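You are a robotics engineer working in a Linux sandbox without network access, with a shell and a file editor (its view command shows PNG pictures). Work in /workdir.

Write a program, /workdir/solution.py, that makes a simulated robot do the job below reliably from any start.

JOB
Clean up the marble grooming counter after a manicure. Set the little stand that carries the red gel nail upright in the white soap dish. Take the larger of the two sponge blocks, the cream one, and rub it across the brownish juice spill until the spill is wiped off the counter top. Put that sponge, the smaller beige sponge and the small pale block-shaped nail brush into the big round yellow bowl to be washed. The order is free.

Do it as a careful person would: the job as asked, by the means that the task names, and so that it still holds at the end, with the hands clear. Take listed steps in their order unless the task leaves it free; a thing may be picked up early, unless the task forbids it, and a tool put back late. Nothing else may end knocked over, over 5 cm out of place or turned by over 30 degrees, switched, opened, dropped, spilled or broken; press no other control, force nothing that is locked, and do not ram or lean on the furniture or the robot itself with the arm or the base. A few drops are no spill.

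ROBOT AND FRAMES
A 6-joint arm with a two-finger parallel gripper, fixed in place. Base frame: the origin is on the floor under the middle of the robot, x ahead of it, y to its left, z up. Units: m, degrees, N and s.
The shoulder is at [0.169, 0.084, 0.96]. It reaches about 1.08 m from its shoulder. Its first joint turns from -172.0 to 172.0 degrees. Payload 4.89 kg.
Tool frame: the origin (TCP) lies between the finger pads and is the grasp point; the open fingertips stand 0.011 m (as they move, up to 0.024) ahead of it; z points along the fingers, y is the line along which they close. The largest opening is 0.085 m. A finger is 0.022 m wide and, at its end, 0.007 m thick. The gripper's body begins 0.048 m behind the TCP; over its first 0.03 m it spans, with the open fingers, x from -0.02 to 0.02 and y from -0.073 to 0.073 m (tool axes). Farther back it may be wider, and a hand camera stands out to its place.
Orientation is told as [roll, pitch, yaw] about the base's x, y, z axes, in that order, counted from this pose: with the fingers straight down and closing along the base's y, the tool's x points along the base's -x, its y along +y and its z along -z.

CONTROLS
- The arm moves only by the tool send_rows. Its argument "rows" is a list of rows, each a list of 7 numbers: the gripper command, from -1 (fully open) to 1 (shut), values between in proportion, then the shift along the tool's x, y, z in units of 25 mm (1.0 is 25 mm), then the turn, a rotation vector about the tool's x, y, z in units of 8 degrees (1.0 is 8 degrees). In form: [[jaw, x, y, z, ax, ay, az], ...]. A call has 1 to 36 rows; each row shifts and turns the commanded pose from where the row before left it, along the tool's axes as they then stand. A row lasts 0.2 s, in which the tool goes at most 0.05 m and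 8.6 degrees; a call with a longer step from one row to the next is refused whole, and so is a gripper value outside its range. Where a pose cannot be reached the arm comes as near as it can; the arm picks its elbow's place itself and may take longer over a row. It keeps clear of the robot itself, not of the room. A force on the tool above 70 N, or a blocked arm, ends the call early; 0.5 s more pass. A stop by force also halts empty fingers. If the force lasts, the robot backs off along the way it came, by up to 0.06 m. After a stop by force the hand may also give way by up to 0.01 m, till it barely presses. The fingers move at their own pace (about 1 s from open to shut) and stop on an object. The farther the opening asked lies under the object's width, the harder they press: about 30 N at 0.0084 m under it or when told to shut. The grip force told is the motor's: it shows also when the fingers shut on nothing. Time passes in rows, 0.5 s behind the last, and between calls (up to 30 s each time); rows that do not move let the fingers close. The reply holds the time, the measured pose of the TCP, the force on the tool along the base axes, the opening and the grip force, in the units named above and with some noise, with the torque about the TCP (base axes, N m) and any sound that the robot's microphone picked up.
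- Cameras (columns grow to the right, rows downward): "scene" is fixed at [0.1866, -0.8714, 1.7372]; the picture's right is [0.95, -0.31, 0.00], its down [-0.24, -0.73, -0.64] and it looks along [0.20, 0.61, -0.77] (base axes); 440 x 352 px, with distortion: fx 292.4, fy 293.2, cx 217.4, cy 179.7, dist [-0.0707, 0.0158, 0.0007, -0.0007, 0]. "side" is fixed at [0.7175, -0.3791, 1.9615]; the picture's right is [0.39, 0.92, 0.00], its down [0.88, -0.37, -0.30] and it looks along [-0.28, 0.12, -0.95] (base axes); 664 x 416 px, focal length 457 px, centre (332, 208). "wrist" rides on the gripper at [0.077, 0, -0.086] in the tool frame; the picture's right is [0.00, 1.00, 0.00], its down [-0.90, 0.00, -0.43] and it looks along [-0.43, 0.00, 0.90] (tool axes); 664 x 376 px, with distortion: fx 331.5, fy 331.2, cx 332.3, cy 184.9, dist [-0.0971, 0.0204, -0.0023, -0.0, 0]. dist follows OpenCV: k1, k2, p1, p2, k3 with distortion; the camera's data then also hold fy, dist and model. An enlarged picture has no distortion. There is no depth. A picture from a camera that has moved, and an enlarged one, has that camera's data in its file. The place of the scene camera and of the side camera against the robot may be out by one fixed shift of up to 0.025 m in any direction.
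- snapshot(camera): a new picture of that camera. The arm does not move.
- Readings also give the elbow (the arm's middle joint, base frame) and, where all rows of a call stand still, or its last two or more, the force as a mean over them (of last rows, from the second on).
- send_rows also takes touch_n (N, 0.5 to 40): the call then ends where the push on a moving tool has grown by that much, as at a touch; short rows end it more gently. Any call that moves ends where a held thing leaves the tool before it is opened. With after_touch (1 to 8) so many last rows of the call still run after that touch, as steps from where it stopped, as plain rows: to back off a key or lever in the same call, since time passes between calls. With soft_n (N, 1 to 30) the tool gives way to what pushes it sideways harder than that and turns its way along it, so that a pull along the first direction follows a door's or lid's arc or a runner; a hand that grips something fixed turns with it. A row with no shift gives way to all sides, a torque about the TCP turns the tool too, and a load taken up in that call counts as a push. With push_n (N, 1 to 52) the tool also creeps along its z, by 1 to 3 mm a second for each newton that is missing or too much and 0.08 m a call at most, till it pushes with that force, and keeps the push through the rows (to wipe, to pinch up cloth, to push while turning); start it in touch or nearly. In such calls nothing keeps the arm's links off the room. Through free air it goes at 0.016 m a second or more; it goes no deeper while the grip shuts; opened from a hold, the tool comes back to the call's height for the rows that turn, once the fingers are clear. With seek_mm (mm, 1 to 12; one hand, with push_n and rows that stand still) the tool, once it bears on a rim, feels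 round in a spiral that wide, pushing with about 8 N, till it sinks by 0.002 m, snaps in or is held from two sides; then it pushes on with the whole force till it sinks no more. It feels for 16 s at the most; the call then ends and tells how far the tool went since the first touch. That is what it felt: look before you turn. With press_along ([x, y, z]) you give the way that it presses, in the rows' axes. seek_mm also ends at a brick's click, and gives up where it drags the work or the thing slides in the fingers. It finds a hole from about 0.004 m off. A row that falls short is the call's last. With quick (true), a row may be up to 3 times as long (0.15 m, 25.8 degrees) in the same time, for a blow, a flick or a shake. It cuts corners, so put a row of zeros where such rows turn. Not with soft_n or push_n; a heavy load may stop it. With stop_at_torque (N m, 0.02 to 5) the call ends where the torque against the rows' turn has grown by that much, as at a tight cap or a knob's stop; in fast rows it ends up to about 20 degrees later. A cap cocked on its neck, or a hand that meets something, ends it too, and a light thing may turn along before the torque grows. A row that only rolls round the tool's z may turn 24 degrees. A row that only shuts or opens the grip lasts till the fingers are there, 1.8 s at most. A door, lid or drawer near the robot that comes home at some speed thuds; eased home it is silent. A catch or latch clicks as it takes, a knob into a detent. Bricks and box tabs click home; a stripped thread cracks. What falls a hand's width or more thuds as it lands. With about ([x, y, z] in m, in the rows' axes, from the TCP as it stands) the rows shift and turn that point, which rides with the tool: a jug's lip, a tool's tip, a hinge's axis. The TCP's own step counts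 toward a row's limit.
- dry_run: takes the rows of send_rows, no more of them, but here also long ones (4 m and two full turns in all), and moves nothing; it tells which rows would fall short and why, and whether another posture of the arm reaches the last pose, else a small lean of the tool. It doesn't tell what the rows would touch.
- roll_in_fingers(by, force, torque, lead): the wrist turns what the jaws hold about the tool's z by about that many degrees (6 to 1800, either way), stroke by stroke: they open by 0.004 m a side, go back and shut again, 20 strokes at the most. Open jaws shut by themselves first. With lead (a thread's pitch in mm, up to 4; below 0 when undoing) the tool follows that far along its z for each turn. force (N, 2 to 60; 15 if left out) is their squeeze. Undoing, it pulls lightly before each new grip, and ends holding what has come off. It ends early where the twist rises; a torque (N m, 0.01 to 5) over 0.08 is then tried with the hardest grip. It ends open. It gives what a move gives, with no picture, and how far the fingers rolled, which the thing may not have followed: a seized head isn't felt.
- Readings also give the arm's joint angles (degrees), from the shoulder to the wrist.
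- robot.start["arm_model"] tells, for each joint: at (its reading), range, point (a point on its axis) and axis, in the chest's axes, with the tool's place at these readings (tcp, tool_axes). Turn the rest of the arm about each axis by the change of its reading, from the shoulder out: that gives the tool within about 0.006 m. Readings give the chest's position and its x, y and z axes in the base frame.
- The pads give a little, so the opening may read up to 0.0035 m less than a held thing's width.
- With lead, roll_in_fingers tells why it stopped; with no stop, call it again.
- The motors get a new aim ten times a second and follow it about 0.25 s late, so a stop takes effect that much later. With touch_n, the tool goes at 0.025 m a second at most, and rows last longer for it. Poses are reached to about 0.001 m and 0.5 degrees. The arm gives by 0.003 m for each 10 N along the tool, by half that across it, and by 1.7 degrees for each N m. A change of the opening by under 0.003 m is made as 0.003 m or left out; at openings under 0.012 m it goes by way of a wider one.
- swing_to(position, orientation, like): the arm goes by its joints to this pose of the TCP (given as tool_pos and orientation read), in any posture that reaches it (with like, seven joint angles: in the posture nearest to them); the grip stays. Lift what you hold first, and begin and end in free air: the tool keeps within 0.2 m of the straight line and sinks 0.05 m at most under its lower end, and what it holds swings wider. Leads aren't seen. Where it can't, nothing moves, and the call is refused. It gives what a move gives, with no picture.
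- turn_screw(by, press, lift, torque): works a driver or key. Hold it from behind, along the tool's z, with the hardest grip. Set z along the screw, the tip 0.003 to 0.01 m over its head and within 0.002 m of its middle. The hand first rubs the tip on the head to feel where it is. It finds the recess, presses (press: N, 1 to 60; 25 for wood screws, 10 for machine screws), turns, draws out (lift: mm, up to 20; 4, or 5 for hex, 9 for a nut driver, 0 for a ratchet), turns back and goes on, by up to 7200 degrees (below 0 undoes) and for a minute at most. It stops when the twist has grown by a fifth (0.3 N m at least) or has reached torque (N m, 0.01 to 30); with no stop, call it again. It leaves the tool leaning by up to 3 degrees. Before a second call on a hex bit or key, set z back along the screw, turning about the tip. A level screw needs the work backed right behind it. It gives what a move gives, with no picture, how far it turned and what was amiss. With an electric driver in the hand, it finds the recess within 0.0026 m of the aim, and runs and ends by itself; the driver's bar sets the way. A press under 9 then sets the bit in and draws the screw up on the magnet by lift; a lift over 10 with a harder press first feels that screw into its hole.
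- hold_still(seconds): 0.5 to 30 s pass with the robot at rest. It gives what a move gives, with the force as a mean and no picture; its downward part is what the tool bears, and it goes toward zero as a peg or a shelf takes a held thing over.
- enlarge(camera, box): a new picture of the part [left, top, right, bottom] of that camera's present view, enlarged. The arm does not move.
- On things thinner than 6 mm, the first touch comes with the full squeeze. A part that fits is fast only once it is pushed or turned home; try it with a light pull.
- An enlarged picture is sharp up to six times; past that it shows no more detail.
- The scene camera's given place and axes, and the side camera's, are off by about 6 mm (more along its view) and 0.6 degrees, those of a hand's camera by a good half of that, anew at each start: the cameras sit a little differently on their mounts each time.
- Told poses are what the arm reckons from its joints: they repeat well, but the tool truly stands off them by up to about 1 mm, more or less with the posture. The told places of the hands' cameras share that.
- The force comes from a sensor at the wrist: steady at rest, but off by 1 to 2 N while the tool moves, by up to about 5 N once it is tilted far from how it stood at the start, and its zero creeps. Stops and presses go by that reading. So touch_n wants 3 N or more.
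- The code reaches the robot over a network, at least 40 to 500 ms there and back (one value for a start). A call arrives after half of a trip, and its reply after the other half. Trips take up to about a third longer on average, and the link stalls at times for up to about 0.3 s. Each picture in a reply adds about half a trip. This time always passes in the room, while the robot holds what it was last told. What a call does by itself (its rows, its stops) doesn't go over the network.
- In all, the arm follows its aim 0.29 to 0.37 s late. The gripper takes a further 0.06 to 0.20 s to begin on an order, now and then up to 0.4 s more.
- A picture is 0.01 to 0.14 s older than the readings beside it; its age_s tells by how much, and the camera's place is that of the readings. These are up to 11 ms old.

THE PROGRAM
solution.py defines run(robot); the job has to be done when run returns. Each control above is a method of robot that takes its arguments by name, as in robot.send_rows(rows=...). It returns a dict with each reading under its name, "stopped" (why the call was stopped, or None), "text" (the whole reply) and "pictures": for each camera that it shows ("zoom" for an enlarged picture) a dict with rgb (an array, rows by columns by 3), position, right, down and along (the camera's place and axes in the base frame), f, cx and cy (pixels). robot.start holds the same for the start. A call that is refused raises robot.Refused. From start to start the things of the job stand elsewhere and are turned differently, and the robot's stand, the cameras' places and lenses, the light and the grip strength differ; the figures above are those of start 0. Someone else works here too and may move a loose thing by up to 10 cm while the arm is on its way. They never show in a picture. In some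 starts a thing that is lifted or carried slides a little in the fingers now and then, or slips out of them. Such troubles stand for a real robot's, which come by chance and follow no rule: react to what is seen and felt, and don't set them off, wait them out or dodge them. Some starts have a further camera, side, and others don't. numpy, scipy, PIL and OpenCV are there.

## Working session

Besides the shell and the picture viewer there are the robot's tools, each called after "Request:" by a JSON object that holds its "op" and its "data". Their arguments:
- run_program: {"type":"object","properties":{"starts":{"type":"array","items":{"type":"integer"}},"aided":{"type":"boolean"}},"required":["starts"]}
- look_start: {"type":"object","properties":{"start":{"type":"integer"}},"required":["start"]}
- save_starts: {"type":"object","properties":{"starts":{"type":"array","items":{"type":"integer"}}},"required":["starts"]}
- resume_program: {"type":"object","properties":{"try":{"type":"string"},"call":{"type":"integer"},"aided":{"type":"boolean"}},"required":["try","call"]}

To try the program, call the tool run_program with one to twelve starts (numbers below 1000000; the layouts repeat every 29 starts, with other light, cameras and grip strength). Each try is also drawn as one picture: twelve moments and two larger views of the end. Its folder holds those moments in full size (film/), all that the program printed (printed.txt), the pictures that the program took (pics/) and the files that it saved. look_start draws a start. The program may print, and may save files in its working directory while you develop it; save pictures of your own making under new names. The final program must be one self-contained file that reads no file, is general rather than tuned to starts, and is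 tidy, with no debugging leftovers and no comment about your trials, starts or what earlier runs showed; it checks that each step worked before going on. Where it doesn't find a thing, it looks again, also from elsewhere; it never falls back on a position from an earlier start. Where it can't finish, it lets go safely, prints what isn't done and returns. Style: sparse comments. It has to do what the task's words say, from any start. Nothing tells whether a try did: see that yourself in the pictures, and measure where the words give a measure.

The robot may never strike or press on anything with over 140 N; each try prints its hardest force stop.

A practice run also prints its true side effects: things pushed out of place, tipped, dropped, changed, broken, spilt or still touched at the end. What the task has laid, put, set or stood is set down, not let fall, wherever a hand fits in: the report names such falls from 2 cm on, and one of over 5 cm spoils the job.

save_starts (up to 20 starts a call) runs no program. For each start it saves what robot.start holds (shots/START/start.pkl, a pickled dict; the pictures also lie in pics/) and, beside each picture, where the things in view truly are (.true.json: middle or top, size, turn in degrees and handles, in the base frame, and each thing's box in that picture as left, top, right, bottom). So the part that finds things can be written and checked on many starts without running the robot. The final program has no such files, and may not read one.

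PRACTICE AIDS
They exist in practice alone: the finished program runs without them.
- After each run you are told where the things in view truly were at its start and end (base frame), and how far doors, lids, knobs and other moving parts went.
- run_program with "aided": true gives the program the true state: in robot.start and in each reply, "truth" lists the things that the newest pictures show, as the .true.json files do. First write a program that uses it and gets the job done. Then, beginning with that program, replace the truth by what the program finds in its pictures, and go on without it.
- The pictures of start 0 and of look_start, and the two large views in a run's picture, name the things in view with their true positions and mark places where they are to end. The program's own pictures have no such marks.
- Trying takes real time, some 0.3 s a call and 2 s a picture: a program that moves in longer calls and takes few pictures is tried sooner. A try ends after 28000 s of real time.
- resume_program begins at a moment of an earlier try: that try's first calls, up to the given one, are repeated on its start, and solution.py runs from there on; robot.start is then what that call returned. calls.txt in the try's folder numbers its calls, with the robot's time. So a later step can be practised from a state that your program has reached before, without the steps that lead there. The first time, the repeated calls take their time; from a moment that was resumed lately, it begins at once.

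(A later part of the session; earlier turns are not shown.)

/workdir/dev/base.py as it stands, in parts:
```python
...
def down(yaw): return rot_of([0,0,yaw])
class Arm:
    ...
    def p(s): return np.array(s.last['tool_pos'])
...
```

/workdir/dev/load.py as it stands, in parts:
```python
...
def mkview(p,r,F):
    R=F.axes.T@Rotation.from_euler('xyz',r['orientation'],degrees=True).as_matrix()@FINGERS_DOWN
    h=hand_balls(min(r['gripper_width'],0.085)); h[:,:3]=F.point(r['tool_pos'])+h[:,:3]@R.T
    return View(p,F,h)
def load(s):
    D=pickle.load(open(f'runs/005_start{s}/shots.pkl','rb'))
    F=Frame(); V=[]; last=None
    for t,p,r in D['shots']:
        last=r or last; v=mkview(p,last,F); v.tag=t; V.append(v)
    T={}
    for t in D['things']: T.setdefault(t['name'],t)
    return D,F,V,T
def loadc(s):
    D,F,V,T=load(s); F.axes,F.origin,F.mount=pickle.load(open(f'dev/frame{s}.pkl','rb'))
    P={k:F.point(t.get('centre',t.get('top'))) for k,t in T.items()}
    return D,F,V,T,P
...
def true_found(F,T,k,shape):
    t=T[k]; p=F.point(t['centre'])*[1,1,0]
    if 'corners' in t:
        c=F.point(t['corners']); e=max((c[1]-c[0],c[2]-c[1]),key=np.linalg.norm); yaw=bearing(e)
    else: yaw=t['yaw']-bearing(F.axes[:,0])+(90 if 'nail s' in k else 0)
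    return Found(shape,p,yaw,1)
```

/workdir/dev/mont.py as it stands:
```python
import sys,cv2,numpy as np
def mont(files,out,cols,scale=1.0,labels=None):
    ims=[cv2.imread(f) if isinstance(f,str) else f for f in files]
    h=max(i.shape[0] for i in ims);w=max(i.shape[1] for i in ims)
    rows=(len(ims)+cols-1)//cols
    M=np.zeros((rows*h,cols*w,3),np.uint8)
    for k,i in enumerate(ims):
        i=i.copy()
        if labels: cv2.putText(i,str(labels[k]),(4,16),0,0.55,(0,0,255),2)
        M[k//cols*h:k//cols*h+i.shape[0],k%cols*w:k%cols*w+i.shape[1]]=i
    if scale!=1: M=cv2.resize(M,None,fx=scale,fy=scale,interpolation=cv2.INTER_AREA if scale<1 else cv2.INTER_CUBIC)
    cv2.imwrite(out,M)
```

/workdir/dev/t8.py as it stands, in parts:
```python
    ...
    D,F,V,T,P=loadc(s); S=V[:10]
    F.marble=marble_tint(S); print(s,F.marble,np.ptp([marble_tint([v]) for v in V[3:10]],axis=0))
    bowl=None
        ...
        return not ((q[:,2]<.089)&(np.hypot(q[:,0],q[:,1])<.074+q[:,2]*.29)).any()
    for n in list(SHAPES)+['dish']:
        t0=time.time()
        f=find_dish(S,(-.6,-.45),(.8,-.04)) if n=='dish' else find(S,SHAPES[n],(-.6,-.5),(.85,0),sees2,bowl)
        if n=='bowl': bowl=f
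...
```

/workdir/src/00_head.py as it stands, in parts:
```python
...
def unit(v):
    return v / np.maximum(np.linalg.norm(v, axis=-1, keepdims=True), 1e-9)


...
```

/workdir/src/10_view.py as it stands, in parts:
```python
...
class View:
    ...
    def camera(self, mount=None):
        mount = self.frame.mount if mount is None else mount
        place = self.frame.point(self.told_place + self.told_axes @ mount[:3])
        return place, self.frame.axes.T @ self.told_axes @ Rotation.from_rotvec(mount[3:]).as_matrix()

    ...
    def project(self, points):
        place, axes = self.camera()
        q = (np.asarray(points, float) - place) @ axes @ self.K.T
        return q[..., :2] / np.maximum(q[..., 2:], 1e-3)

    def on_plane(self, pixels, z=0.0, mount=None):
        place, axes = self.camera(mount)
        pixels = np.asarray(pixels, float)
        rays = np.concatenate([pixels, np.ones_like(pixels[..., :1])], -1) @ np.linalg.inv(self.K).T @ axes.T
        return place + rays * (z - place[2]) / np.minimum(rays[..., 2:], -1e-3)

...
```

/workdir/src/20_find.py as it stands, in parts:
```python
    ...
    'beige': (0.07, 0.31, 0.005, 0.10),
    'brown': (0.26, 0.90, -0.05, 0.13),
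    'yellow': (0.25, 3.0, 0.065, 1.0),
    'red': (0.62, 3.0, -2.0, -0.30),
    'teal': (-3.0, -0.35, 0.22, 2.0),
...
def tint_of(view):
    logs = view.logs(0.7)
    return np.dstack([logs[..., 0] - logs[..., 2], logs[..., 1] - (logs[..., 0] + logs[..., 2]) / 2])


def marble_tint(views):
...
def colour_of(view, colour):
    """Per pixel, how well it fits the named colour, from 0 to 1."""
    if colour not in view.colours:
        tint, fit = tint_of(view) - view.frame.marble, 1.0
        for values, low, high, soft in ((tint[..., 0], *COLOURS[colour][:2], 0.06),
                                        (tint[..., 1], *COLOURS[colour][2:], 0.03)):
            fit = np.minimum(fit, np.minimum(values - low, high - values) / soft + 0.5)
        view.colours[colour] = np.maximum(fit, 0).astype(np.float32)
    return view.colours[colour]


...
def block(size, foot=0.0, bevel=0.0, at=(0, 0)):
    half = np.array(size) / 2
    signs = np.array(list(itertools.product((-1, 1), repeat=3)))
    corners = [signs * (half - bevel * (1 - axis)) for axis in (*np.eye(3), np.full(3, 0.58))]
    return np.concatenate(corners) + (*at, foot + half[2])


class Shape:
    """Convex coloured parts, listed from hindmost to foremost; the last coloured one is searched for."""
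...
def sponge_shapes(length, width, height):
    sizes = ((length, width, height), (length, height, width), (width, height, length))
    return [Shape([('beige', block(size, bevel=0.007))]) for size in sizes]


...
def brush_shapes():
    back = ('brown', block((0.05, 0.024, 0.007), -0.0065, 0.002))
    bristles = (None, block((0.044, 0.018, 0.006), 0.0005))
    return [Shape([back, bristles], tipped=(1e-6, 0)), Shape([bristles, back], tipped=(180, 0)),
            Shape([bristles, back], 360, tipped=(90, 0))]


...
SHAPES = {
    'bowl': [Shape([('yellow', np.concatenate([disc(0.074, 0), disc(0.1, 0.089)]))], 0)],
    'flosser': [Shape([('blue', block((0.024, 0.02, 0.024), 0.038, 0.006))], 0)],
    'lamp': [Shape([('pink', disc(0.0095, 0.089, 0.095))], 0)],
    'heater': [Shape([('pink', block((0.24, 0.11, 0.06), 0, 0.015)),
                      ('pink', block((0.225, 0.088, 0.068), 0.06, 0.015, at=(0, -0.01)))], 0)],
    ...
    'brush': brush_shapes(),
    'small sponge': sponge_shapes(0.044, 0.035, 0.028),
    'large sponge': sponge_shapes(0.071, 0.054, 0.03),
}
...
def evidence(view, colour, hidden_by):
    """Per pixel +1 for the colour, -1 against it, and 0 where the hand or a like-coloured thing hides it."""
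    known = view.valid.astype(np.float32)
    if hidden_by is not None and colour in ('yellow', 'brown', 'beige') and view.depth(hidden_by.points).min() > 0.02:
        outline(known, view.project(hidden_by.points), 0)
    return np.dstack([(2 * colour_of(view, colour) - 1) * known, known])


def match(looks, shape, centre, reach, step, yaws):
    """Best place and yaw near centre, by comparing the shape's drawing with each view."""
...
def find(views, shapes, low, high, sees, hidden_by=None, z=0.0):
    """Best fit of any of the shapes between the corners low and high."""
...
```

```bash
cd /workdir && cp solution.py dev/collect.py && cat dev/base.py > solution.py && cat >> solution.py <<'E'
def run(robot):
    a=Arm(robot); T={}
    for t in robot.start['truth']: T.setdefault(t['name'],t)
    U=np.array([1,1,0])/2**.5; V=np.array([-1,1,0])/2**.5; Z=np.array([0,0,1.])
    shots=[]
    def rep(tag):
        l=a.last; print(tag,'t%.1f'%l['t'],'z%.4f'%(a.p[2]-.84),'w',l['gripper_width'],'g',l['grasp_force'],'F',l['contact_force'],l['stopped'])
    def snap(tag,box=None):
        r=robot.snapshot(camera='wrist'); shots.append((tag,r['pictures']['wrist'],{k:v for k,v in a.last.items() if k!='pictures'},r['truth']))
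        return {t['name']:t for t in r['truth'][::-1]}
    def jaw(w):
        a.jaw=1-2*w/0.085; a.last=robot.send_rows(rows=[[a.jaw,0,0,0,0,0,0]]); rep('jaw %.3f'%w)
    def go(*w,**k): a.go(*w,**k)
    def at(p,z): return np.array([p[0],p[1],.84+z])
    bowl=np.array(T['spinbowl']['top'])
    def drop(spot,R,z,w):
        go((at(a.p,.2),a.R),(at(spot,.2),R),(at(spot,z),R)); rep('over')
        go((at(spot,0.012),R),step=0.002,touch_n=3); rep('touch'); print(a.last['text'][:400])
        jaw(w); go((at(spot,.2),R)); snap('bowl')
    # brush
    b=T['nail brush']; p=np.array(b['centre']); R=down(b['yaw']+180)
    R=down(b['yaw']+180) if abs((b['yaw']+180+40+180)%360-180)<100 else down(b['yaw'])
    jaw(.05); go((at(p,.1),R),(at(p,.024),R)); rep('at'); jaw(.02); jaw(.0); snap('brush'); go((at(p,.1),R)); rep('lift'); snap('brush')
    drop(bowl+.035*V,down(45),.045,.04)
    # small
    c=np.array(T['makeup sponge']['corners']); p=c.mean(0); e=c[1]-c[2]; yaw=np.degrees(np.arctan2(e[1],e[0])); yaw=(yaw+40+90)%180-90-40; R=down(yaw)
    jaw(.07); go((at(p,.2),R),(at(p,.027),R)); rep('at'); snap('small')
    for w in (.044,.04,.036,.032,.028,.024): jaw(w)
    snap('small'); go((at(p,.1),R)); rep('lift'); snap('small')
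    drop(bowl-.035*V,down(45),.05,.05)
    # large
    c=np.array(T['face sponge']['corners']); p=c.mean(0); e=c[0]-c[1]; yaw=np.degrees(np.arctan2(e[1],e[0]))
    R=Rot.from_rotvec(-U*np.radians(10)).as_matrix()@down(yaw); R0_=down(yaw)
    jaw(.085); go((at(p+.25*V,.3),R0_),(at(p+.04*V,.25),R0_)); snap('large'); go((at(p,.1),R0_),(at(p,.026),R0_)); rep('at'); snap('large')
    for w in (.064,.06,.056,.052,.048,.044,.04): jaw(w)
    snap('large'); go((at(p,.1),R0_)); rep('lift'); snap('large')
    sp=np.array(T['makeup sponge']['centre'])-.17*U
    R=down(-45)
    go((at(p+.04*V,.25),R0_),(at(sp+.06*V,.25),R0_),(at(sp+.06*V,.2),down(135-180))); snap('spill')
    go((at(sp-.06*U,.05),R)); go((at(sp-.06*U,.018),R),step=.002,touch_n=4); rep('touch'); z=a.p[2]-.84
    go((at(sp+.06*U,z),R),step=.015,push_n=6); rep('wipe'); print(a.last['text'][:400])
    go((at(sp+.06*V,.2),R)); snap('spill')
    pickle.dump(dict(shots=shots,start=robot.start),open('shots.pkl','wb'))
E
```

```text
(no output)
```

Request:
{"op": "run_program", "data": {"starts": [0], "aided": true}}

```text
start 0: the program ran to its end; ended at 84 s after 51 calls; force stops 0; side effects: facesponge is still touched; picture: runs/006_start0/film.png
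truly, at the start (base frame, m): gel nail stand middle [0.803, -0.247, 0.856], turned 171.0 degrees; soap dish top [0.233, -0.559, 0.845], turned -45.0 degrees; face sponge middle [0.53, -0.742, 0.855]; spinbowl top [0.75, -0.113, 0.844], turned -45.0 degrees; makeup sponge middle [0.495, -0.354, 0.854]; nail brush middle [0.41, -0.348, 0.846], turned -126.0 degrees
truly, at the end (base frame, m): gel nail stand middle [0.803, -0.247, 0.856], turned 171.0 degrees; soap dish top [0.233, -0.559, 0.845], turned -45.0 degrees; face sponge middle [0.332, -0.432, 1.023]; spinbowl top [0.753, -0.116, 0.844], turned -45.0 degrees; makeup sponge middle [0.777, -0.141, 0.858]; nail brush middle [0.73, -0.091, 0.85], turned -135.0 degrees; soap dish middle [0.233, -0.559, 0.863], turned -45.0 degrees; flosser wand middle [0.541, -0.569, 1.056], turned -135.0 degrees; flosser dial middle [0.559, -0.545, 0.89], turned to 0.0 degrees (shut 0.0, open 180.0); flosser hose middle [0.518, -0.647, 0.918]; water flosser middle [0.608, -0.594, 0.929], turned -135.0 degrees; gel nail stand middle [0.559, -0.247, 0.856], turned -123.0 degrees; hair dryer middle [0.254, -0.727, 0.882], turned 175.0 degrees; hair dryer switch middle [0.21, -0.761, 0.882], turned to -0.0 degrees (shut 0.0, open 50.0); nail lamp button middle [0.714, -0.403, 0.932], slid to -0.0 (shut 0.0, open 0.003); demister switch middle [0.59, -0.774, 1.125], turned to -0.0 degrees (shut 0.0, open 50.0)
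truly, parts that move: flosser dial turns from 0 (shut) to 180 (open) degrees: 0 at the start, 0 to 0 on the way, 0 at the end; nail lamp button slides from 0 (shut) to 3 (open) mm: -0 at the start, -0 to -0 on the way, -0 at the end; curlers drawer slides from 0 (shut) to 343 (open) mm: 0 at the start, 0 to 0 on the way, 0 at the end; roller heater switch turns from 0 (shut) to 50 (open) degrees: -0 at the start, -0 to -0 on the way, -0 at the end; roller heater lid turns from 0 (shut) to 105 (open) degrees: -0 at the start, -0 to -0 on the way, -0 at the end; demister switch turns from 0 (shut) to 50 (open) degrees: -0 at the start, -0 to -0 on the way, -0 at the end; hair dryer switch turns from 0 (shut) to 50 (open) degrees: -0 at the start, -0 to -0 on the way, -0 at the end; creams drawer slides from 0 (shut) to 343 (open) mm: 0 at the start, 0 to 0 on the way, 0 at the end
-0.2] None
at t26.6 z0.0277 w 0.0698 g 0.0 F [-0.3, 0.5, 0.4] None
jaw 0.044 t28.3 z0.0279 w 0.0441 g 0.1 F [-0.1, 0.4, 0.3] None
jaw 0.040 t29.9 z0.0280 w 0.0402 g 0.1 F [0.0, 0.1, 0.4] None
jaw 0.036 t31.1 z0.0281 w 0.0363 g 1.9 F [-0.2, 0.7, 0.5] None
jaw 0.032 t32.3 z0.0275 w 0.0324 g 2.5 F [-0.8, 0.1, 1.1] None
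jaw 0.028 t33.5 z0.0279 w 0.0289 g 3.5 F [-0.4, 0.3, 1.2] None
jaw 0.024 t35.4 z0.0278 w 0.0254 g 5.4 F [-0.5, 0.4, 1.2] None
lift t36.9 z0.0999 w 0.025 g 5.0 F [-0.3, 0.6, -0.6] None
over t43.3 z0.0498 w 0.025 g 4.8 F [0.0, 0.8, 0.2] None
touch t46.1 z0.0335 w 0.025 g 4.8 F [-0.1, 0.7, 1.5] stopped in row 11: the force on the tool changed by as much as was asked; the commanded pose now lies on the row's line, as far along as the tool got
t: 46.1
tool_pos: [0.7746, -0.1378, 0.8735]
orientation: [0.1, 0.0, 45.3]
contact_force: [-0.1, 0.7, 1.5]
wrist_torque: [-0.08, 0.0, 0.0]
gripper_width: 0.025
grasp_force: 4.8
joint angles: [-21.5, 38.7, 0.0, 78.0, 116.6, 89.9, -66.8]
elbow: [0.3101, -0.091, 1.2921]
joints allow a turn about the tool's z of: [240.0, -100.0]
chest position: [-0.0, 0.0, 0.96]
chest axes: [[1.0, 0.0, 0.0], [0.0, 1.0,
jaw 0.050 t47.5 z0.0335 w 0.0499 g 0.1 F [-0.4, 0.5, 0.4] None
jaw 0.085 t51.0 z0.2001 w 0.0846 g 0.1 F [-0.1, 0.7, 0.0] None
at t57.9 z0.0270 w 0.0846 g 0.0 F [0.0, 0.9, 1.0] None
jaw 0.064 t59.6 z0.0268 w 0.064 g 0.0 F [0.1, 0.9, 0.5] None
jaw 0.060 t61.2 z0.0268 w 0.0601 g 0.3 F [0.0, 0.4, 0.4] None
jaw 0.056 t62.4 z0.0270 w 0.0569 g 2.0 F [0.0, 0.1, 0.9] None
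jaw 0.052 t63.6 z0.0270 w 0.0526 g 3.5 F [0.0, 0.4, 1.8] None
jaw 0.048 t64.8 z0.0273 w 0.0491 g 4.3 F [-0.1, 0.3, 1.9] None
jaw 0.044 t66.0 z0.0274 w 0.0452 g 6.0 F [-0.2, 0.6, 2.7] None
jaw 0.040 t67.2 z0.0278 w 0.0417 g 6.5 F [0.0, 0.0, 2.9] None
lift t68.7 z0.0979 w 0.0413 g 6.1 F [-0.2, 0.9, 0.3] None
touch t79.8 z0.0290 w 0.0413 g 6.4 F [-0.1, 0.6, 1.8] stopped in row 14: the force on the tool changed by as much as was asked; the commanded pose now lies on the row's line, as far along as the tool got
wipe t82.2 z0.0252 w 0.0413 g 6.6 F [-1.3, -1.1, 4.0] None
t: 82.2
tool_pos: [0.4166, -0.4325, 0.8652]
orientation: [-0.4, 0.0, -45.3]
contact_force: [-1.3, -1.1, 4.0]
wrist_torque: [-0.18, 0.1, -0.01]
gripper_width: 0.0413
grasp_force: 6.6
joint angles: [-64.2, 19.9, 0.0, 110.3, 130.3, 90.4, -18.9]
elbow: [0.1288, -0.1271, 1.3601]
joints allow a turn about the tool's z of: [190.0, -150.0]
chest position: [-0.0001, 0.0, 0.96]
chest axes: [[1.0, 0.0, 0.000
```

```bash
cd /workdir && head -30 runs/006_start0/printed.txt | cut -c1-200 && python - <<'E'
import pickle,sys;sys.path.insert(0,'dev')
from mont import mont
D=pickle.load(open('runs/006_start0/shots.pkl','rb'))
mont([s[1]['rgb'][...,::-1].copy() for s in D['shots']],'dev/m1.png',3,0.8,[s[0] for s in D['shots']])
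E
```

```text
jaw 0.050 t1.4 z0.4357 w 0.0503 g 0.1 F [-0.3, 0.0, -0.1] None
at t4.2 z0.0238 w 0.0503 g 0.0 F [0.4, 0.1, 0.2] None
jaw 0.020 t6.0 z0.0243 w 0.0242 g 16.9 F [0.1, 0.8, 0.2] None
jaw 0.000 t7.6 z0.0243 w 0.0242 g 28.9 F [0.1, 0.5, 0.4] None
lift t9.1 z0.0995 w 0.0242 g 29.3 F [-0.2, 0.6, -0.5] None
over t13.5 z0.0457 w 0.0242 g 28.8 F [-0.8, 0.7, 0.2] None
touch t16.4 z0.0282 w 0.0242 g 29.1 F [-0.8, 0.4, 0.3] stopped in row 11: the force on the tool changed by as much as was asked; the commanded pose now lies on the row's line, as far along as the tool
t: 16.4
tool_pos: [0.7256, -0.0877, 0.8682]
orientation: [0.1, 0.0, 45.0]
contact_force: [-0.8, 0.4, 0.3]
wrist_torque: [-0.05, -0.11, -0.01]
gripper_width: 0.0242
grasp_force: 29.1
joint angles: [-19.0, 32.2, 0.0, 90.0, 122.2, 89.9, -64.1]
elbow: [0.2759, -0.0669, 1.32]
joints allow a turn about the tool's z of: [240.0, -110.0]
chest position: [-0.0, 0.0, 0.96]
chest axes: [[1.0, 0.0, 0.0], [0.0,
jaw 0.040 t17.8 z0.0282 w 0.0402 g 0.1 F [-0.5, 0.3, 0.3] None
jaw 0.070 t21.0 z0.2000 w 0.0698 g 0.0 F [0.2, 0.3, -0.2] None
at t26.6 z0.0277 w 0.0698 g 0.0 F [-0.3, 0.5, 0.4] None
jaw 0.044 t28.3 z0.0279 w 0.0441 g 0.1 F [-0.1, 0.4, 0.3] None
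jaw 0.040 t29.9 z0.0280 w 0.0402 g 0.1 F [0.0, 0.1, 0.4] None
jaw 0.036 t31.1 z0.0281 w 0.0363 g 1.9 F [-0.2, 0.7, 0.5] None
jaw 0.032 t32.3 z0.0275 w 0.0324 g 2.5 F [-0.8, 0.1, 1.1] None
jaw 0.028 t33.5 z0.0279 w 0.0289 g 3.5 F [-0.4, 0.3, 1.2] None
jaw 0.024 t35.4 z0.0278 w 0.0254 g 5.4 F [-0.5, 0.4, 1.2] None
lift t36.9 z0.0999 w 0.025 g 5.0 F [-0.3, 0.6, -0.6] None
over t43.3 z0.0498 w 0.025 g 4.8 F [0.0, 0.8, 0.2] None
```

View /workdir/dev/m1.png

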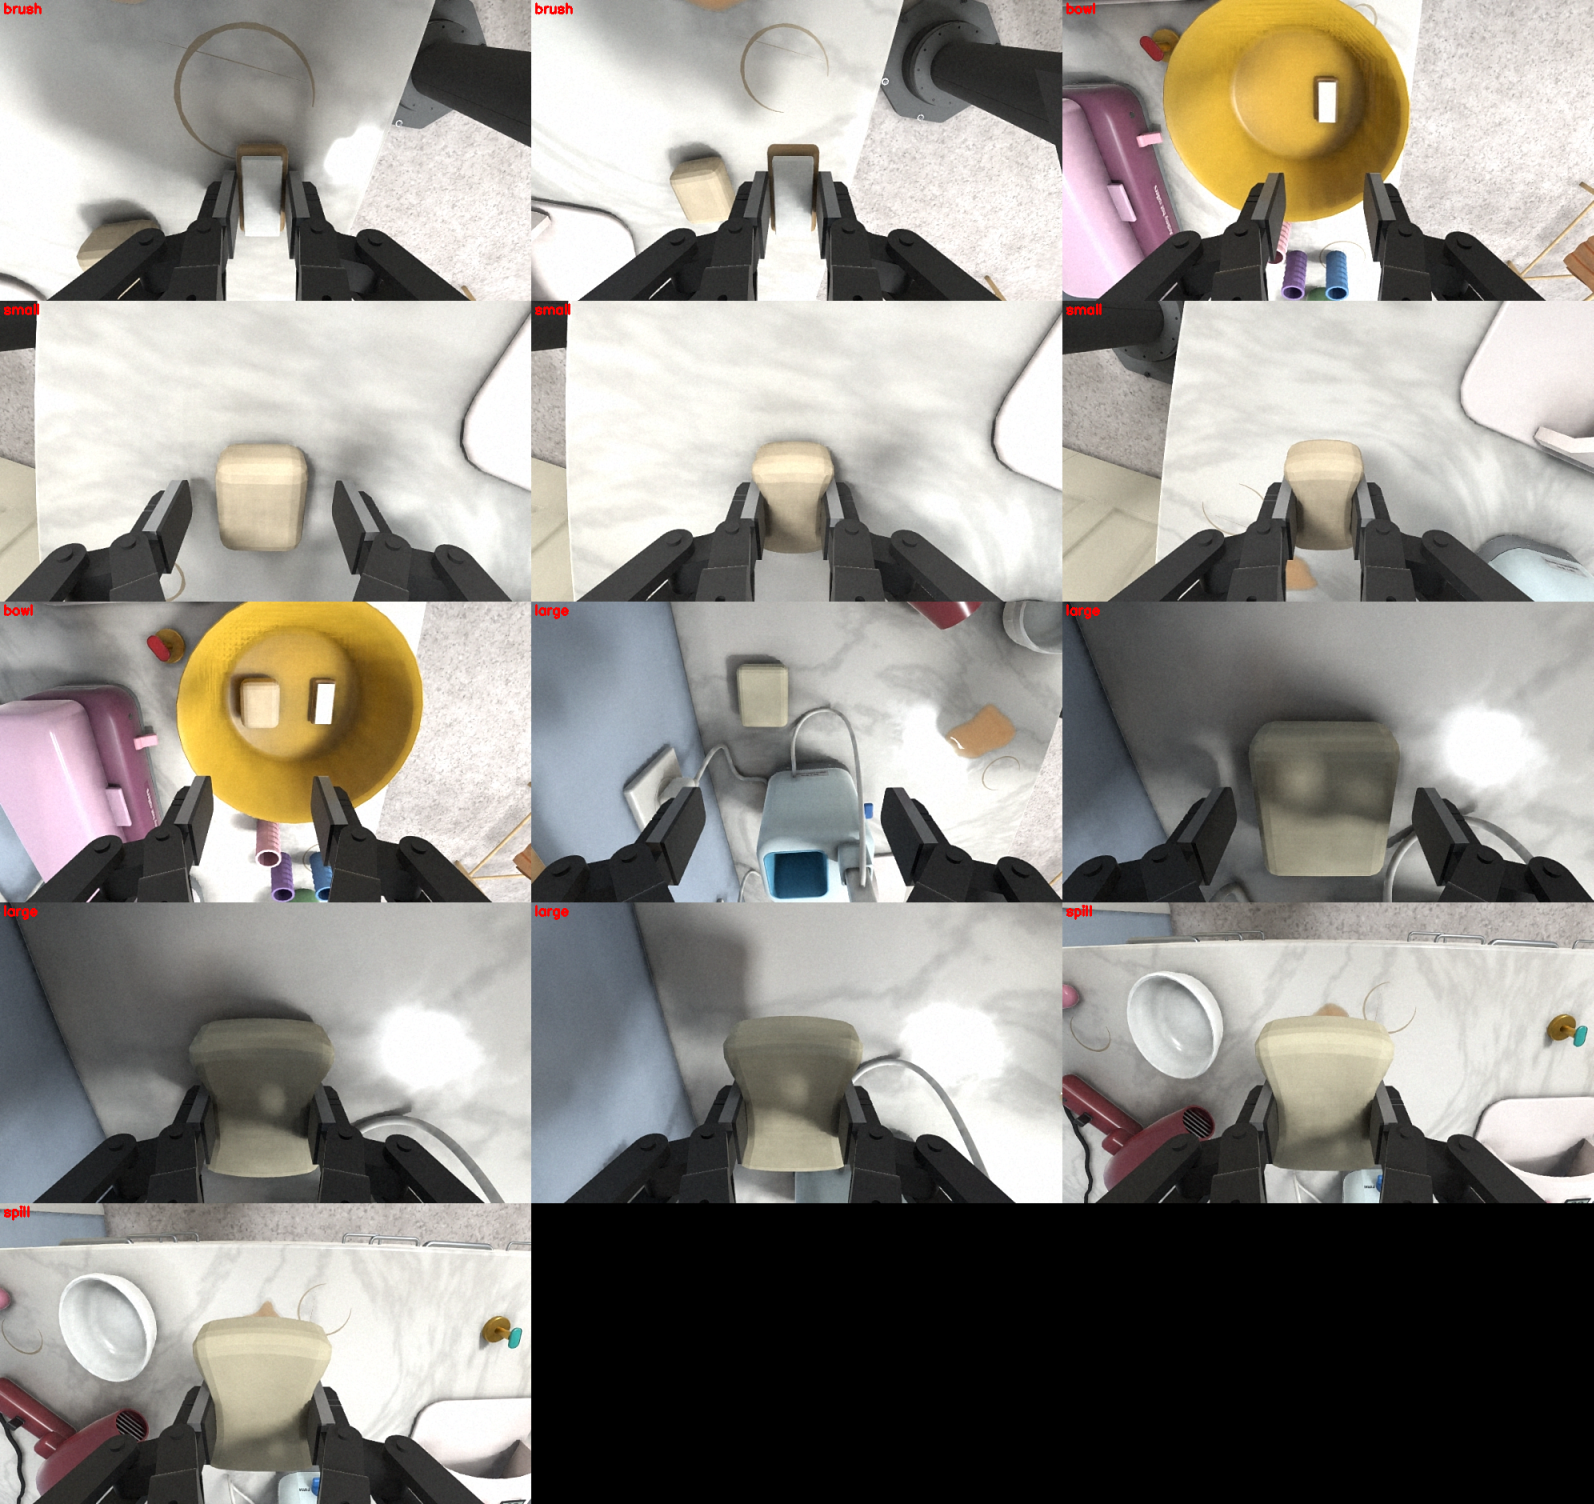

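```bash
cd /workdir && ls runs/006_start0 runs/006_start0/film
```

```text
runs/006_start0:
calls.txt
film
film.png
pics
printed.txt
shots.pkl
solution.py

runs/006_start0/film:
00_0s.png
01_6s.png
02_14s.png
03_27s.png
04_32s.png
05_43s.png
06_49s.png
07_56s.png
08_61s.png
09_74s.png
10_80s.png
11_84s.png
```

View /workdir/runs/006_start0/film.png

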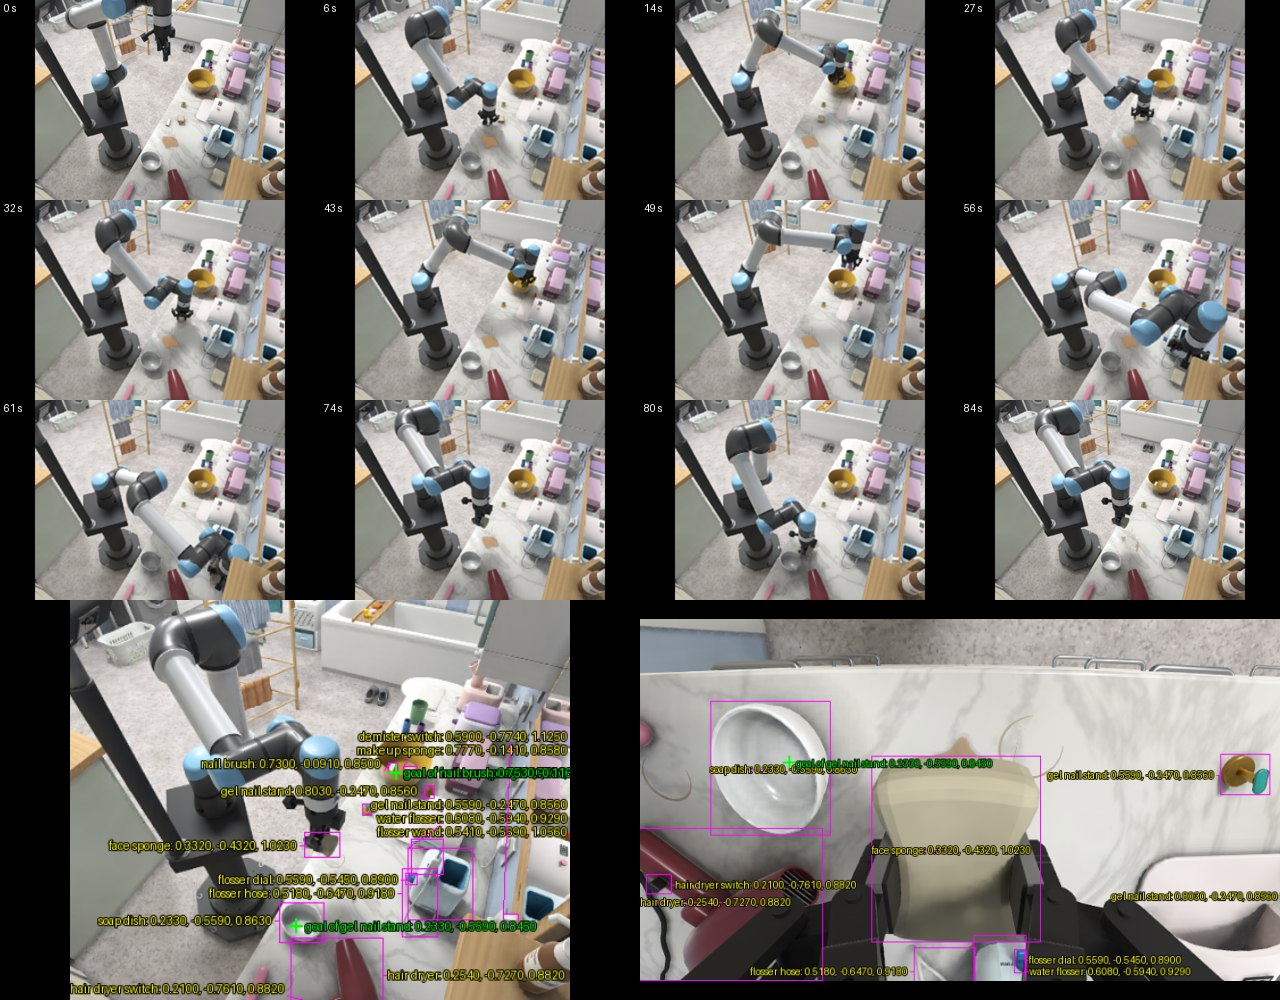

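```bash
cd /workdir
cat > dev/t10.py <<'E'
exec(open('dev/load.py').read())
for name,k,tag,base in (('small','makeup sponge','ms',(.049,.039,.028)),('large','face sponge','fs',(.079,.0605,.03))):
    data=[]
    for s in (0,4,10,14):
        D,F,V,T,P=loadc(s); F.marble=marble_tint(V[:10])
        t=true_found(F,T,k,None)
        vs=[v for v in V[3:] if (lambda u:40<u[0]<620 and 40<u[1]<330 and v.valid[int(u[1]),int(u[0])])(v.project(t.place)) and np.hypot(*(t.place-v.camera()[0])[:2])<.3]
        data.append((t,[(v,{'beige':evidence(v,'beige',None)}) for v in vs]))
    def sc(x):
        sh=Shape([('beige',block(x[:3],bevel=x[3]))])
        fs=[match(l,sh,t.place,.004,.0005,[t.yaw]) for t,l in data]
        return np.mean([f.score for f in fs]),[((f.place-t.place)[:2]*1000).round(1) for f,(t,l) in zip(fs,data)]
    x=np.array([*base,.007]); best=sc(x)[0]
    for it in range(3):
        for i in range(4):
            for d in (-.002,.002,-.001,.001):
                y=x.copy(); y[i]+=d; v=sc(y)[0]
                if v>best: best,x=v,y
    print(name,x,sc(x))
ims=[]
for s in (0,10,14,8):
    D,F,V,T,P=loadc(s); F.marble=marble_tint(V[:10]); p=P['nail brush']; row=[]
    for v in V[3:10]:
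        u=v.project(p).astype(int)
        if 35<u[0]<625 and 35<u[1]<340 and v.valid[u[1],u[0]] and len(row)<6:
            sl=np.s_[u[1]-32:u[1]+32,u[0]-32:u[0]+32]
            w=(tint_of(v)-F.marble)[sl][...,0]
            row+= [v.rgb[sl][...,::-1],cv2.applyColorMap(np.clip(w/.6*255,0,255).astype(np.uint8),cv2.COLORMAP_JET)]
    ims+=row+[np.zeros((64,64,3),np.uint8)]*(6-len(row))
mont(ims,'dev/m1.png',6,3)
E
python dev/t10.py
```

```text
small [0.052 0.042 0.027 0.007] (np.float64(0.9090200215578079), [array([ 1. , -0.5]), array([-1. , -0.5]), array([ 1. , -0.5]), array([-1.5,  1. ])])
large [0.076  0.0615 0.03   0.007 ] (np.float64(0.9276832938194275), [array([ 1., -1.]), array([-0.5,  0.5]), array([ 2. , -0.5]), array([0., 2.])])
```

View /workdir/dev/m1.png

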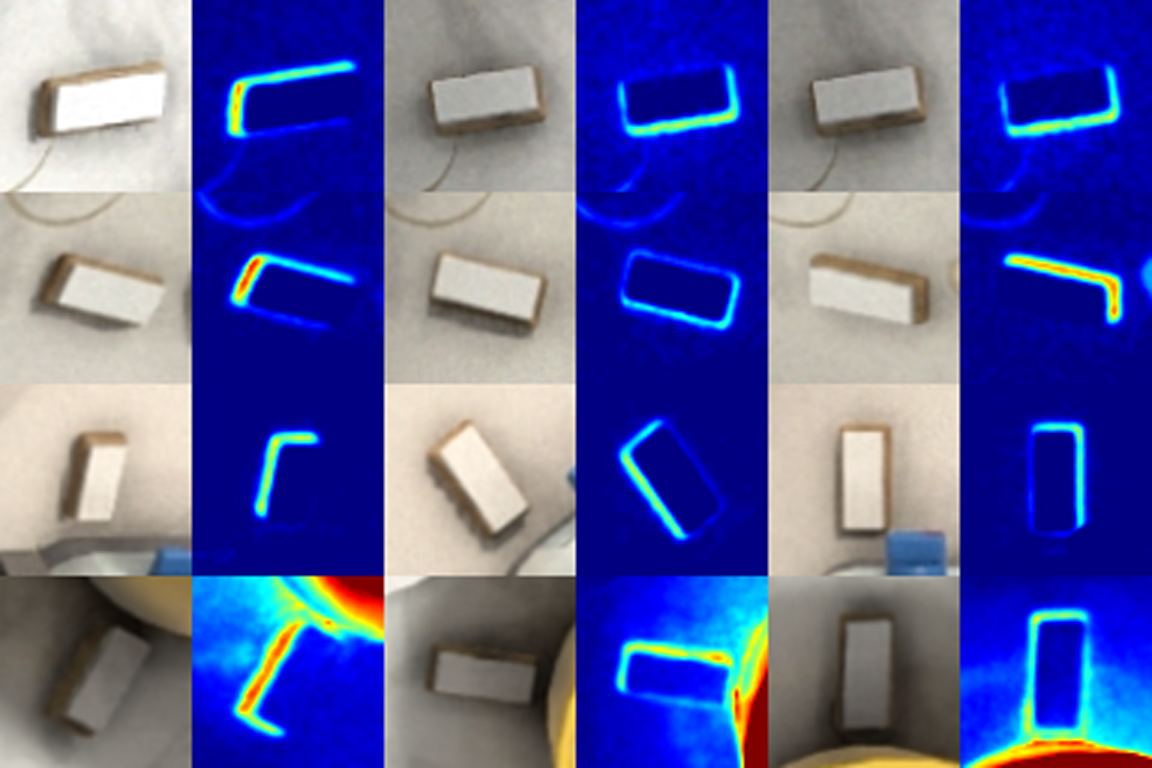

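```bash
cd /workdir && python - <<'E'
import re
s=open('src/20_find.py').read()
s=s.replace("""    'brown': (0.26, 0.90, -0.05, 0.13),
""","""    'brown': (0.26, 0.90, -0.05, 0.13),
    'wood': (0.08, 0.90, -0.07, 0.18),
""")
s=s.replace("""        tint, fit = tint_of(view) - view.frame.marble, 1.0
""","""        tint, fit = (tint_of(view) - view.frame.marble).astype(np.float32), 1.0
        if colour == 'wood':  # only a narrow rim of it shows, so it is counted from its surroundings
            around = cv2.morphologyEx(cv2.GaussianBlur(tint[..., 0], (0, 0), 1.5), cv2.MORPH_OPEN, np.ones((19, 19)))
            tint[..., 0] -= np.maximum(around, 0)
""")
s=s.replace("""    back = ('brown', block((0.05, 0.024, 0.007), -0.0065, 0.002))
    bristles = (None, block((0.044, 0.018, 0.006), 0.0005))
    return [Shape([back, bristles], tipped=(1e-6, 0)), Shape([bristles, back], tipped=(180, 0)),
            Shape([bristles, back], 360, tipped=(90, 0))]
""","""    back, bristles = block((0.05, 0.024, 0.007), 0, 0.001), (None, block((0.044, 0.018, 0.006), 0.007))
    return [Shape([('wood', back), bristles]), Shape([bristles, ('brown', back)], tipped=(180, 0)),
            Shape([bristles, ('brown', back)], 360, tipped=(90, 0))]
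""")
s=s.replace("sponge_shapes(0.044, 0.035, 0.028)","sponge_shapes(0.051, 0.041, 0.028)").replace("sponge_shapes(0.071, 0.054, 0.03)","sponge_shapes(0.076, 0.061, 0.03)")
s=s.replace("colour in ('yellow', 'brown', 'beige')","colour in ('yellow', 'brown', 'wood', 'beige')")
open('src/20_find.py','w').write(s)
t=open('dev/t8.py').read()
t=t.replace("for n in list(SHAPES)+['dish']:","for n in ['bowl','brush','small sponge','large sponge']:").replace("find(S,SHAPES[n],","find(S,SHAPES[n][:1],").replace("; print(s,F.marble,np.ptp([marble_tint([v]) for v in V[3:10]],axis=0))","; print(s,end='')")
open('dev/t11.py','w').write(t)
E
python dev/t11.py
```

```text
0  bowl0 0.93 [-0.1  0.2]  0s;  brush0 0.75 [ 1.2 -0.3] -1 1s;  small s0 0.89 [ 1.1 -0.3]  2s;  large s0 0.93 [ 1.2 -0.1]  2s;
2  bowl0 0.90 [-1.5  0.5]  0s;  brush0 0.77 [0.  0.5] 0 1s;  small s0 0.88 [0.2 0.5]  2s;  large s0 0.93 [0.6 1.4]  2s;
4  bowl0 0.93 [-0.8  0.2]  0s;  brush0 0.81 [-1.1 -0.1] 0 1s;  small s0 0.87 [-0.6 -0.2]  1s;  large s0 0.88 [-0.2  1.1]  2s;
5  bowl0 0.95 [-0.6 -0. ]  0s;  brush0 0.79 [-0.6  0. ] 0 1s;  small s0 0.88 [0.1 0.6]  2s;  large s0 0.87 [0.5 1.8]  2s;
7  bowl0 0.93 [0.4 0.5]  0s;  brush0 0.77 [0.2 0.4] 1 2s;  small s0 0.87 [0.4 1.6]  2s;  large s0 0.80 [1.4 1.7]  2s;
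8  bowl0 0.93 [ 0.1 -1.7]  0s;  brush0 0.69 [ 0.1 -0.9] 0 1s;  small s0 0.87 [ 0.1 -0.5]  2s;  large s0 0.91 [-0.6 -2. ]  2s;
9  bowl0 0.93 [-0.1  0.5]  0s;  brush0 0.74 [ 0.3 -0.7] 0 1s;  small s0 0.85 [ 0.4 -0.7]  2s;  large s0 0.89 [0.1 0.2]  3s;
10  bowl0 0.93 [0.1 0.3]  1s;  brush0 0.79 [ 1.5 -0.1] 2 1s;  small s0 0.86 [0.8 0.4]  3s;  large s0 0.90 [ 2.2 -0.5]  2s;
12  bowl0 0.94 [0.9 0.4]  0s;  brush0 0.79 [0.1 0.1] 0 2s;  small s0 0.89 [-0.   0.9]  2s;  large s0 0.90 [0.7 1.2]  2s;
14  bowl0 0.94 [-1.4  0.9]  1s;  brush0 0.79 [-1.4  1.9] 0 1s;  small s0 0.86 [-1.   1.5]  2s;  large s0 0.88 [0.1 2.8]  2s;
16  bowl0 0.94 [-0.8 -1.6]  0s;  brush0 0.73 [ 0.7 -0.1] 0 1s;  small s0 0.90 [-0.3 -0.3]  2s;  large s0 0.89 [0.4 0.3]  2s;
18  bowl0 0.93 [-0.2 -1.1]  0s;  brush0 0.79 [-0.5 -0.6] -1 1s;  small s0 0.87 [-1.4 -0.8]  2s;  large s0 0.91 [-1. -0.]  2s;
```

```bash
cd /workdir && cat > dev/t12.py <<'E'
exec(open('dev/load.py').read())
D0,F,V,T,P=loadc(0); F.marble=marble_tint(V[:10])
D=pickle.load(open('runs/006_start0/shots.pkl','rb'))
W=[mkview(s[1],s[2],F) for s in D['shots']]
v=W[6]; t=tint_of(v)-F.marble
ims=[v.rgb[...,::-1]]+[cv2.applyColorMap(np.clip(a*255,0,255).astype(np.uint8),cv2.COLORMAP_JET) for a in (t[...,0]/2,t[...,1]/.6)]
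ims=[i[:280,180:560] for i in ims]
for n,u in dict(sponge=(325,130),white=(405,128),floor=(365,130),floor2=(365,80),wall=(480,130),wall2=(360,230)).items(): print(n,t[u[1]-2:u[1]+3,u[0]-2:u[0]+3].mean((0,1)))
mont(ims,'dev/m2.png',3)
dial=P['flosser dial']; print(dial-P['makeup sponge'])
ims=[]
for v in (W[7],V[-2],V[4],V[5]):
    u=v.project(dial+[-.07,-.04,.02]).astype(int); x0=np.clip(u[0]-130,0,664-260); y0=np.clip(u[1]-130,0,376-260)
    im=cv2.resize(v.rgb[y0:y0+260,x0:x0+260,::-1],None,fx=2,fy=2,interpolation=cv2.INTER_CUBIC); print(x0,y0)
    ims.append(im)
mont(ims,'dev/m1.png',2)
E
python dev/t12.py; cat dev/cam.py
```

```text
sponge [0.2227 0.0392]
white [-0.0277 -0.007 ]
floor [0.7371 0.1918]
floor2 [0.8814 0.2373]
wall [1.4348 0.4125]
wall2 [1.2166 0.3632]
[-0.0904 -0.18    0.036 ]
249 88
307 47
292 24
61 116
import numpy as np, cv2
def proj(pic,P):
    d=np.asarray(P,float)-pic['position']; z=d@pic['along']
    x,y=d@pic['right']/z,d@pic['down']/z
    k=pic.get('dist',[0,0,0,0]); r2=x*x+y*y; s=1+k[0]*r2+k[1]*r2*r2
    xd=x*s+2*k[2]*x*y+k[3]*(r2+2*x*x); yd=y*s+k[2]*(r2+2*y*y)+2*k[3]*x*y
    return np.stack([pic['cx']+pic['f']*xd,pic['cy']+pic.get('fy',pic['f'])*yd],-1)
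def ray(pic,uv):
    uv=np.asarray(uv,float).reshape(-1,1,2)
    K=np.array([[pic['f'],0,pic['cx']],[0,pic.get('fy',pic['f']),pic['cy']],[0,0,1]])
    n=cv2.undistortPoints(uv,K,np.array(pic.get('dist',[0.]*5),float)).reshape(-1,2)
    return n[:,:1]*pic['right']+n[:,1:]*pic['down']+pic['along']
def onz(pic,uv,z):
    d=ray(pic,uv); return pic['position']+d*((z-pic['position'][2])/d[:,2:])
def tri(obs):
    A=np.zeros((3,3));b=np.zeros(3)
    for pic,uv in obs:
        d=ray(pic,uv)[0]; d/=np.linalg.norm(d); M=np.eye(3)-np.outer(d,d); A+=M;b+=M@pic['position']
    return np.linalg.solve(A,b)
```

View /workdir/dev/m1.png

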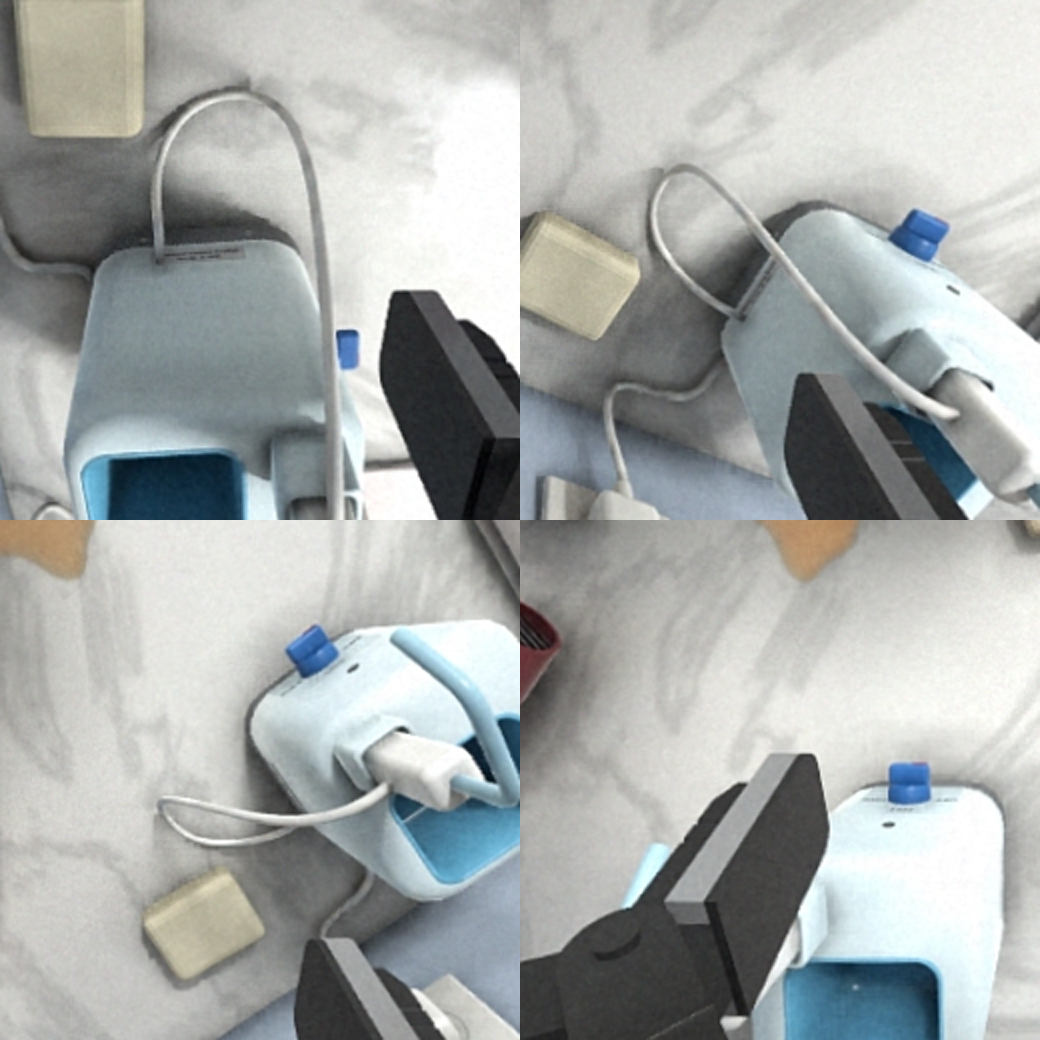

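View /workdir/dev/m2.png

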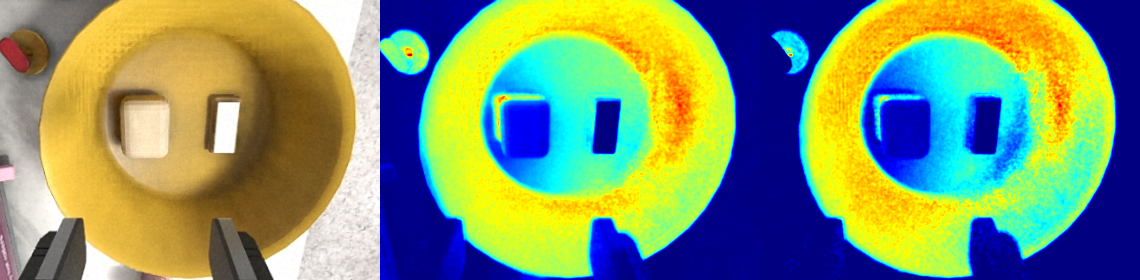

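```bash
cd /workdir && cat > dev/t13.py <<'E'
exec(open('dev/load.py').read())
D0,F,V,T,P=loadc(0)
D=pickle.load(open('runs/006_start0/shots.pkl','rb'))
W=[mkview(s[1],s[2],F) for s in D['shots']]
vs=(W[7],V[-2],V[4],V[5]); off=[(249,88),(307,47),(292,24),(61,116)]
dial=P['flosser dial']*[1,1,0]
def px(i,u): return np.array(u)/2+off[i]
def tri(obs):
    A=np.zeros((3,3));b=np.zeros(3)
    for i,u in obs:
        e=vs[i].camera()[0]; d=unit(vs[i].on_plane(px(i,u))-e); M=np.eye(3)-np.outer(d,d); A+=M;b+=M@e
    return np.linalg.solve(A,b)-dial
print('start',tri([(0,(160,262)),(1,(220,315))]))
print('low',tri([(0,(245,92)),(1,(155,170)),(2,(160,285))]))
print('wand',tri([(1,(438,413)),(2,(388,270))]))
print('tip',tri([(2,(400,115)),(3,(138,330))]))
print('dialtip',tri([(1,(408,215)),(2,(300,115)),(3,(388,245))]))
curves={0:[(160,262),(155,200),(165,145),(195,107),(245,92),(285,115),(310,170),(322,250),(330,380),(333,515)],
1:[(220,315),(170,285),(140,240),(134,200),(155,170),(185,177),(240,232),(290,295),(350,365),(400,398),(438,413)],
2:[(290,310),(240,322),(195,315),(170,297),(160,285),(180,280),(230,297),(290,300),(350,287),(388,270)]}
dense={i:np.concatenate([np.linspace(px(i,a),px(i,b),20) for a,b in zip(c,c[1:])]) for i,c in curves.items()}
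for u in curves[1]:
    zs=np.arange(0,.2,.002); ps=np.array([vs[1].on_plane(px(1,u),z) for z in zs])
    e=sum(np.linalg.norm(vs[i].project(ps)[:,None]-dense[i],axis=-1).min(1) for i in (0,2))
    print(u,ps[e.argmin()]-dial,e.min().round(1))
for k in ('water flosser','flosser wand','nail lamp button','roller heater','face sponge'):
    print(k,P[k]-dial,T[k].get('size'))
print(dial)
E
python dev/t13.py
```

```text
start [-0.0581 -0.0883  0.0424]
low [-0.1284 -0.0352 -0.0071]
wand [-0.0446 -0.0316  0.2012]
tip [-0.0286  0.0315  0.254 ]
dialtip [0.0007 0.0121 0.0482]
(220, 315) [-0.0573 -0.0894  0.038 ] 1.2
(170, 285) [-0.0905 -0.0885  0.026 ] 2.2
(140, 240) [-0.1149 -0.0765  0.004 ] 1.8
(134, 200) [-0.1298 -0.0553  0.    ] 3.9
(155, 170) [-0.1281 -0.0321  0.004 ] 0.1
(185, 177) [-0.1232 -0.02    0.048 ] 1.9
(240, 232) [-0.1066 -0.0207  0.11  ] 2.0
(290, 295) [-0.0905 -0.0269  0.15  ] 2.5
(350, 365) [-0.0732 -0.0324  0.184 ] 4.5
(400, 398) [-0.0555 -0.033   0.194 ] 1.5
(438, 413) [-0.0405 -0.0318  0.196 ] 21.1
water flosser [-0.0002 -0.0693  0.0884] [0.11, 0.12, 0.178]
flosser wand [-0.0297 -0.0041  0.2154] [0.02, 0.078, 0.125]
nail lamp button [ 0.21   -0.0099  0.0914] NoneTraceback (most recent call last):
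  File "/workdir/dev/t13.py", line 27, in <module>
    print(k,P[k]-dial,T[k].get('size'))
            ~^^^
KeyError: 'roller heater'
```

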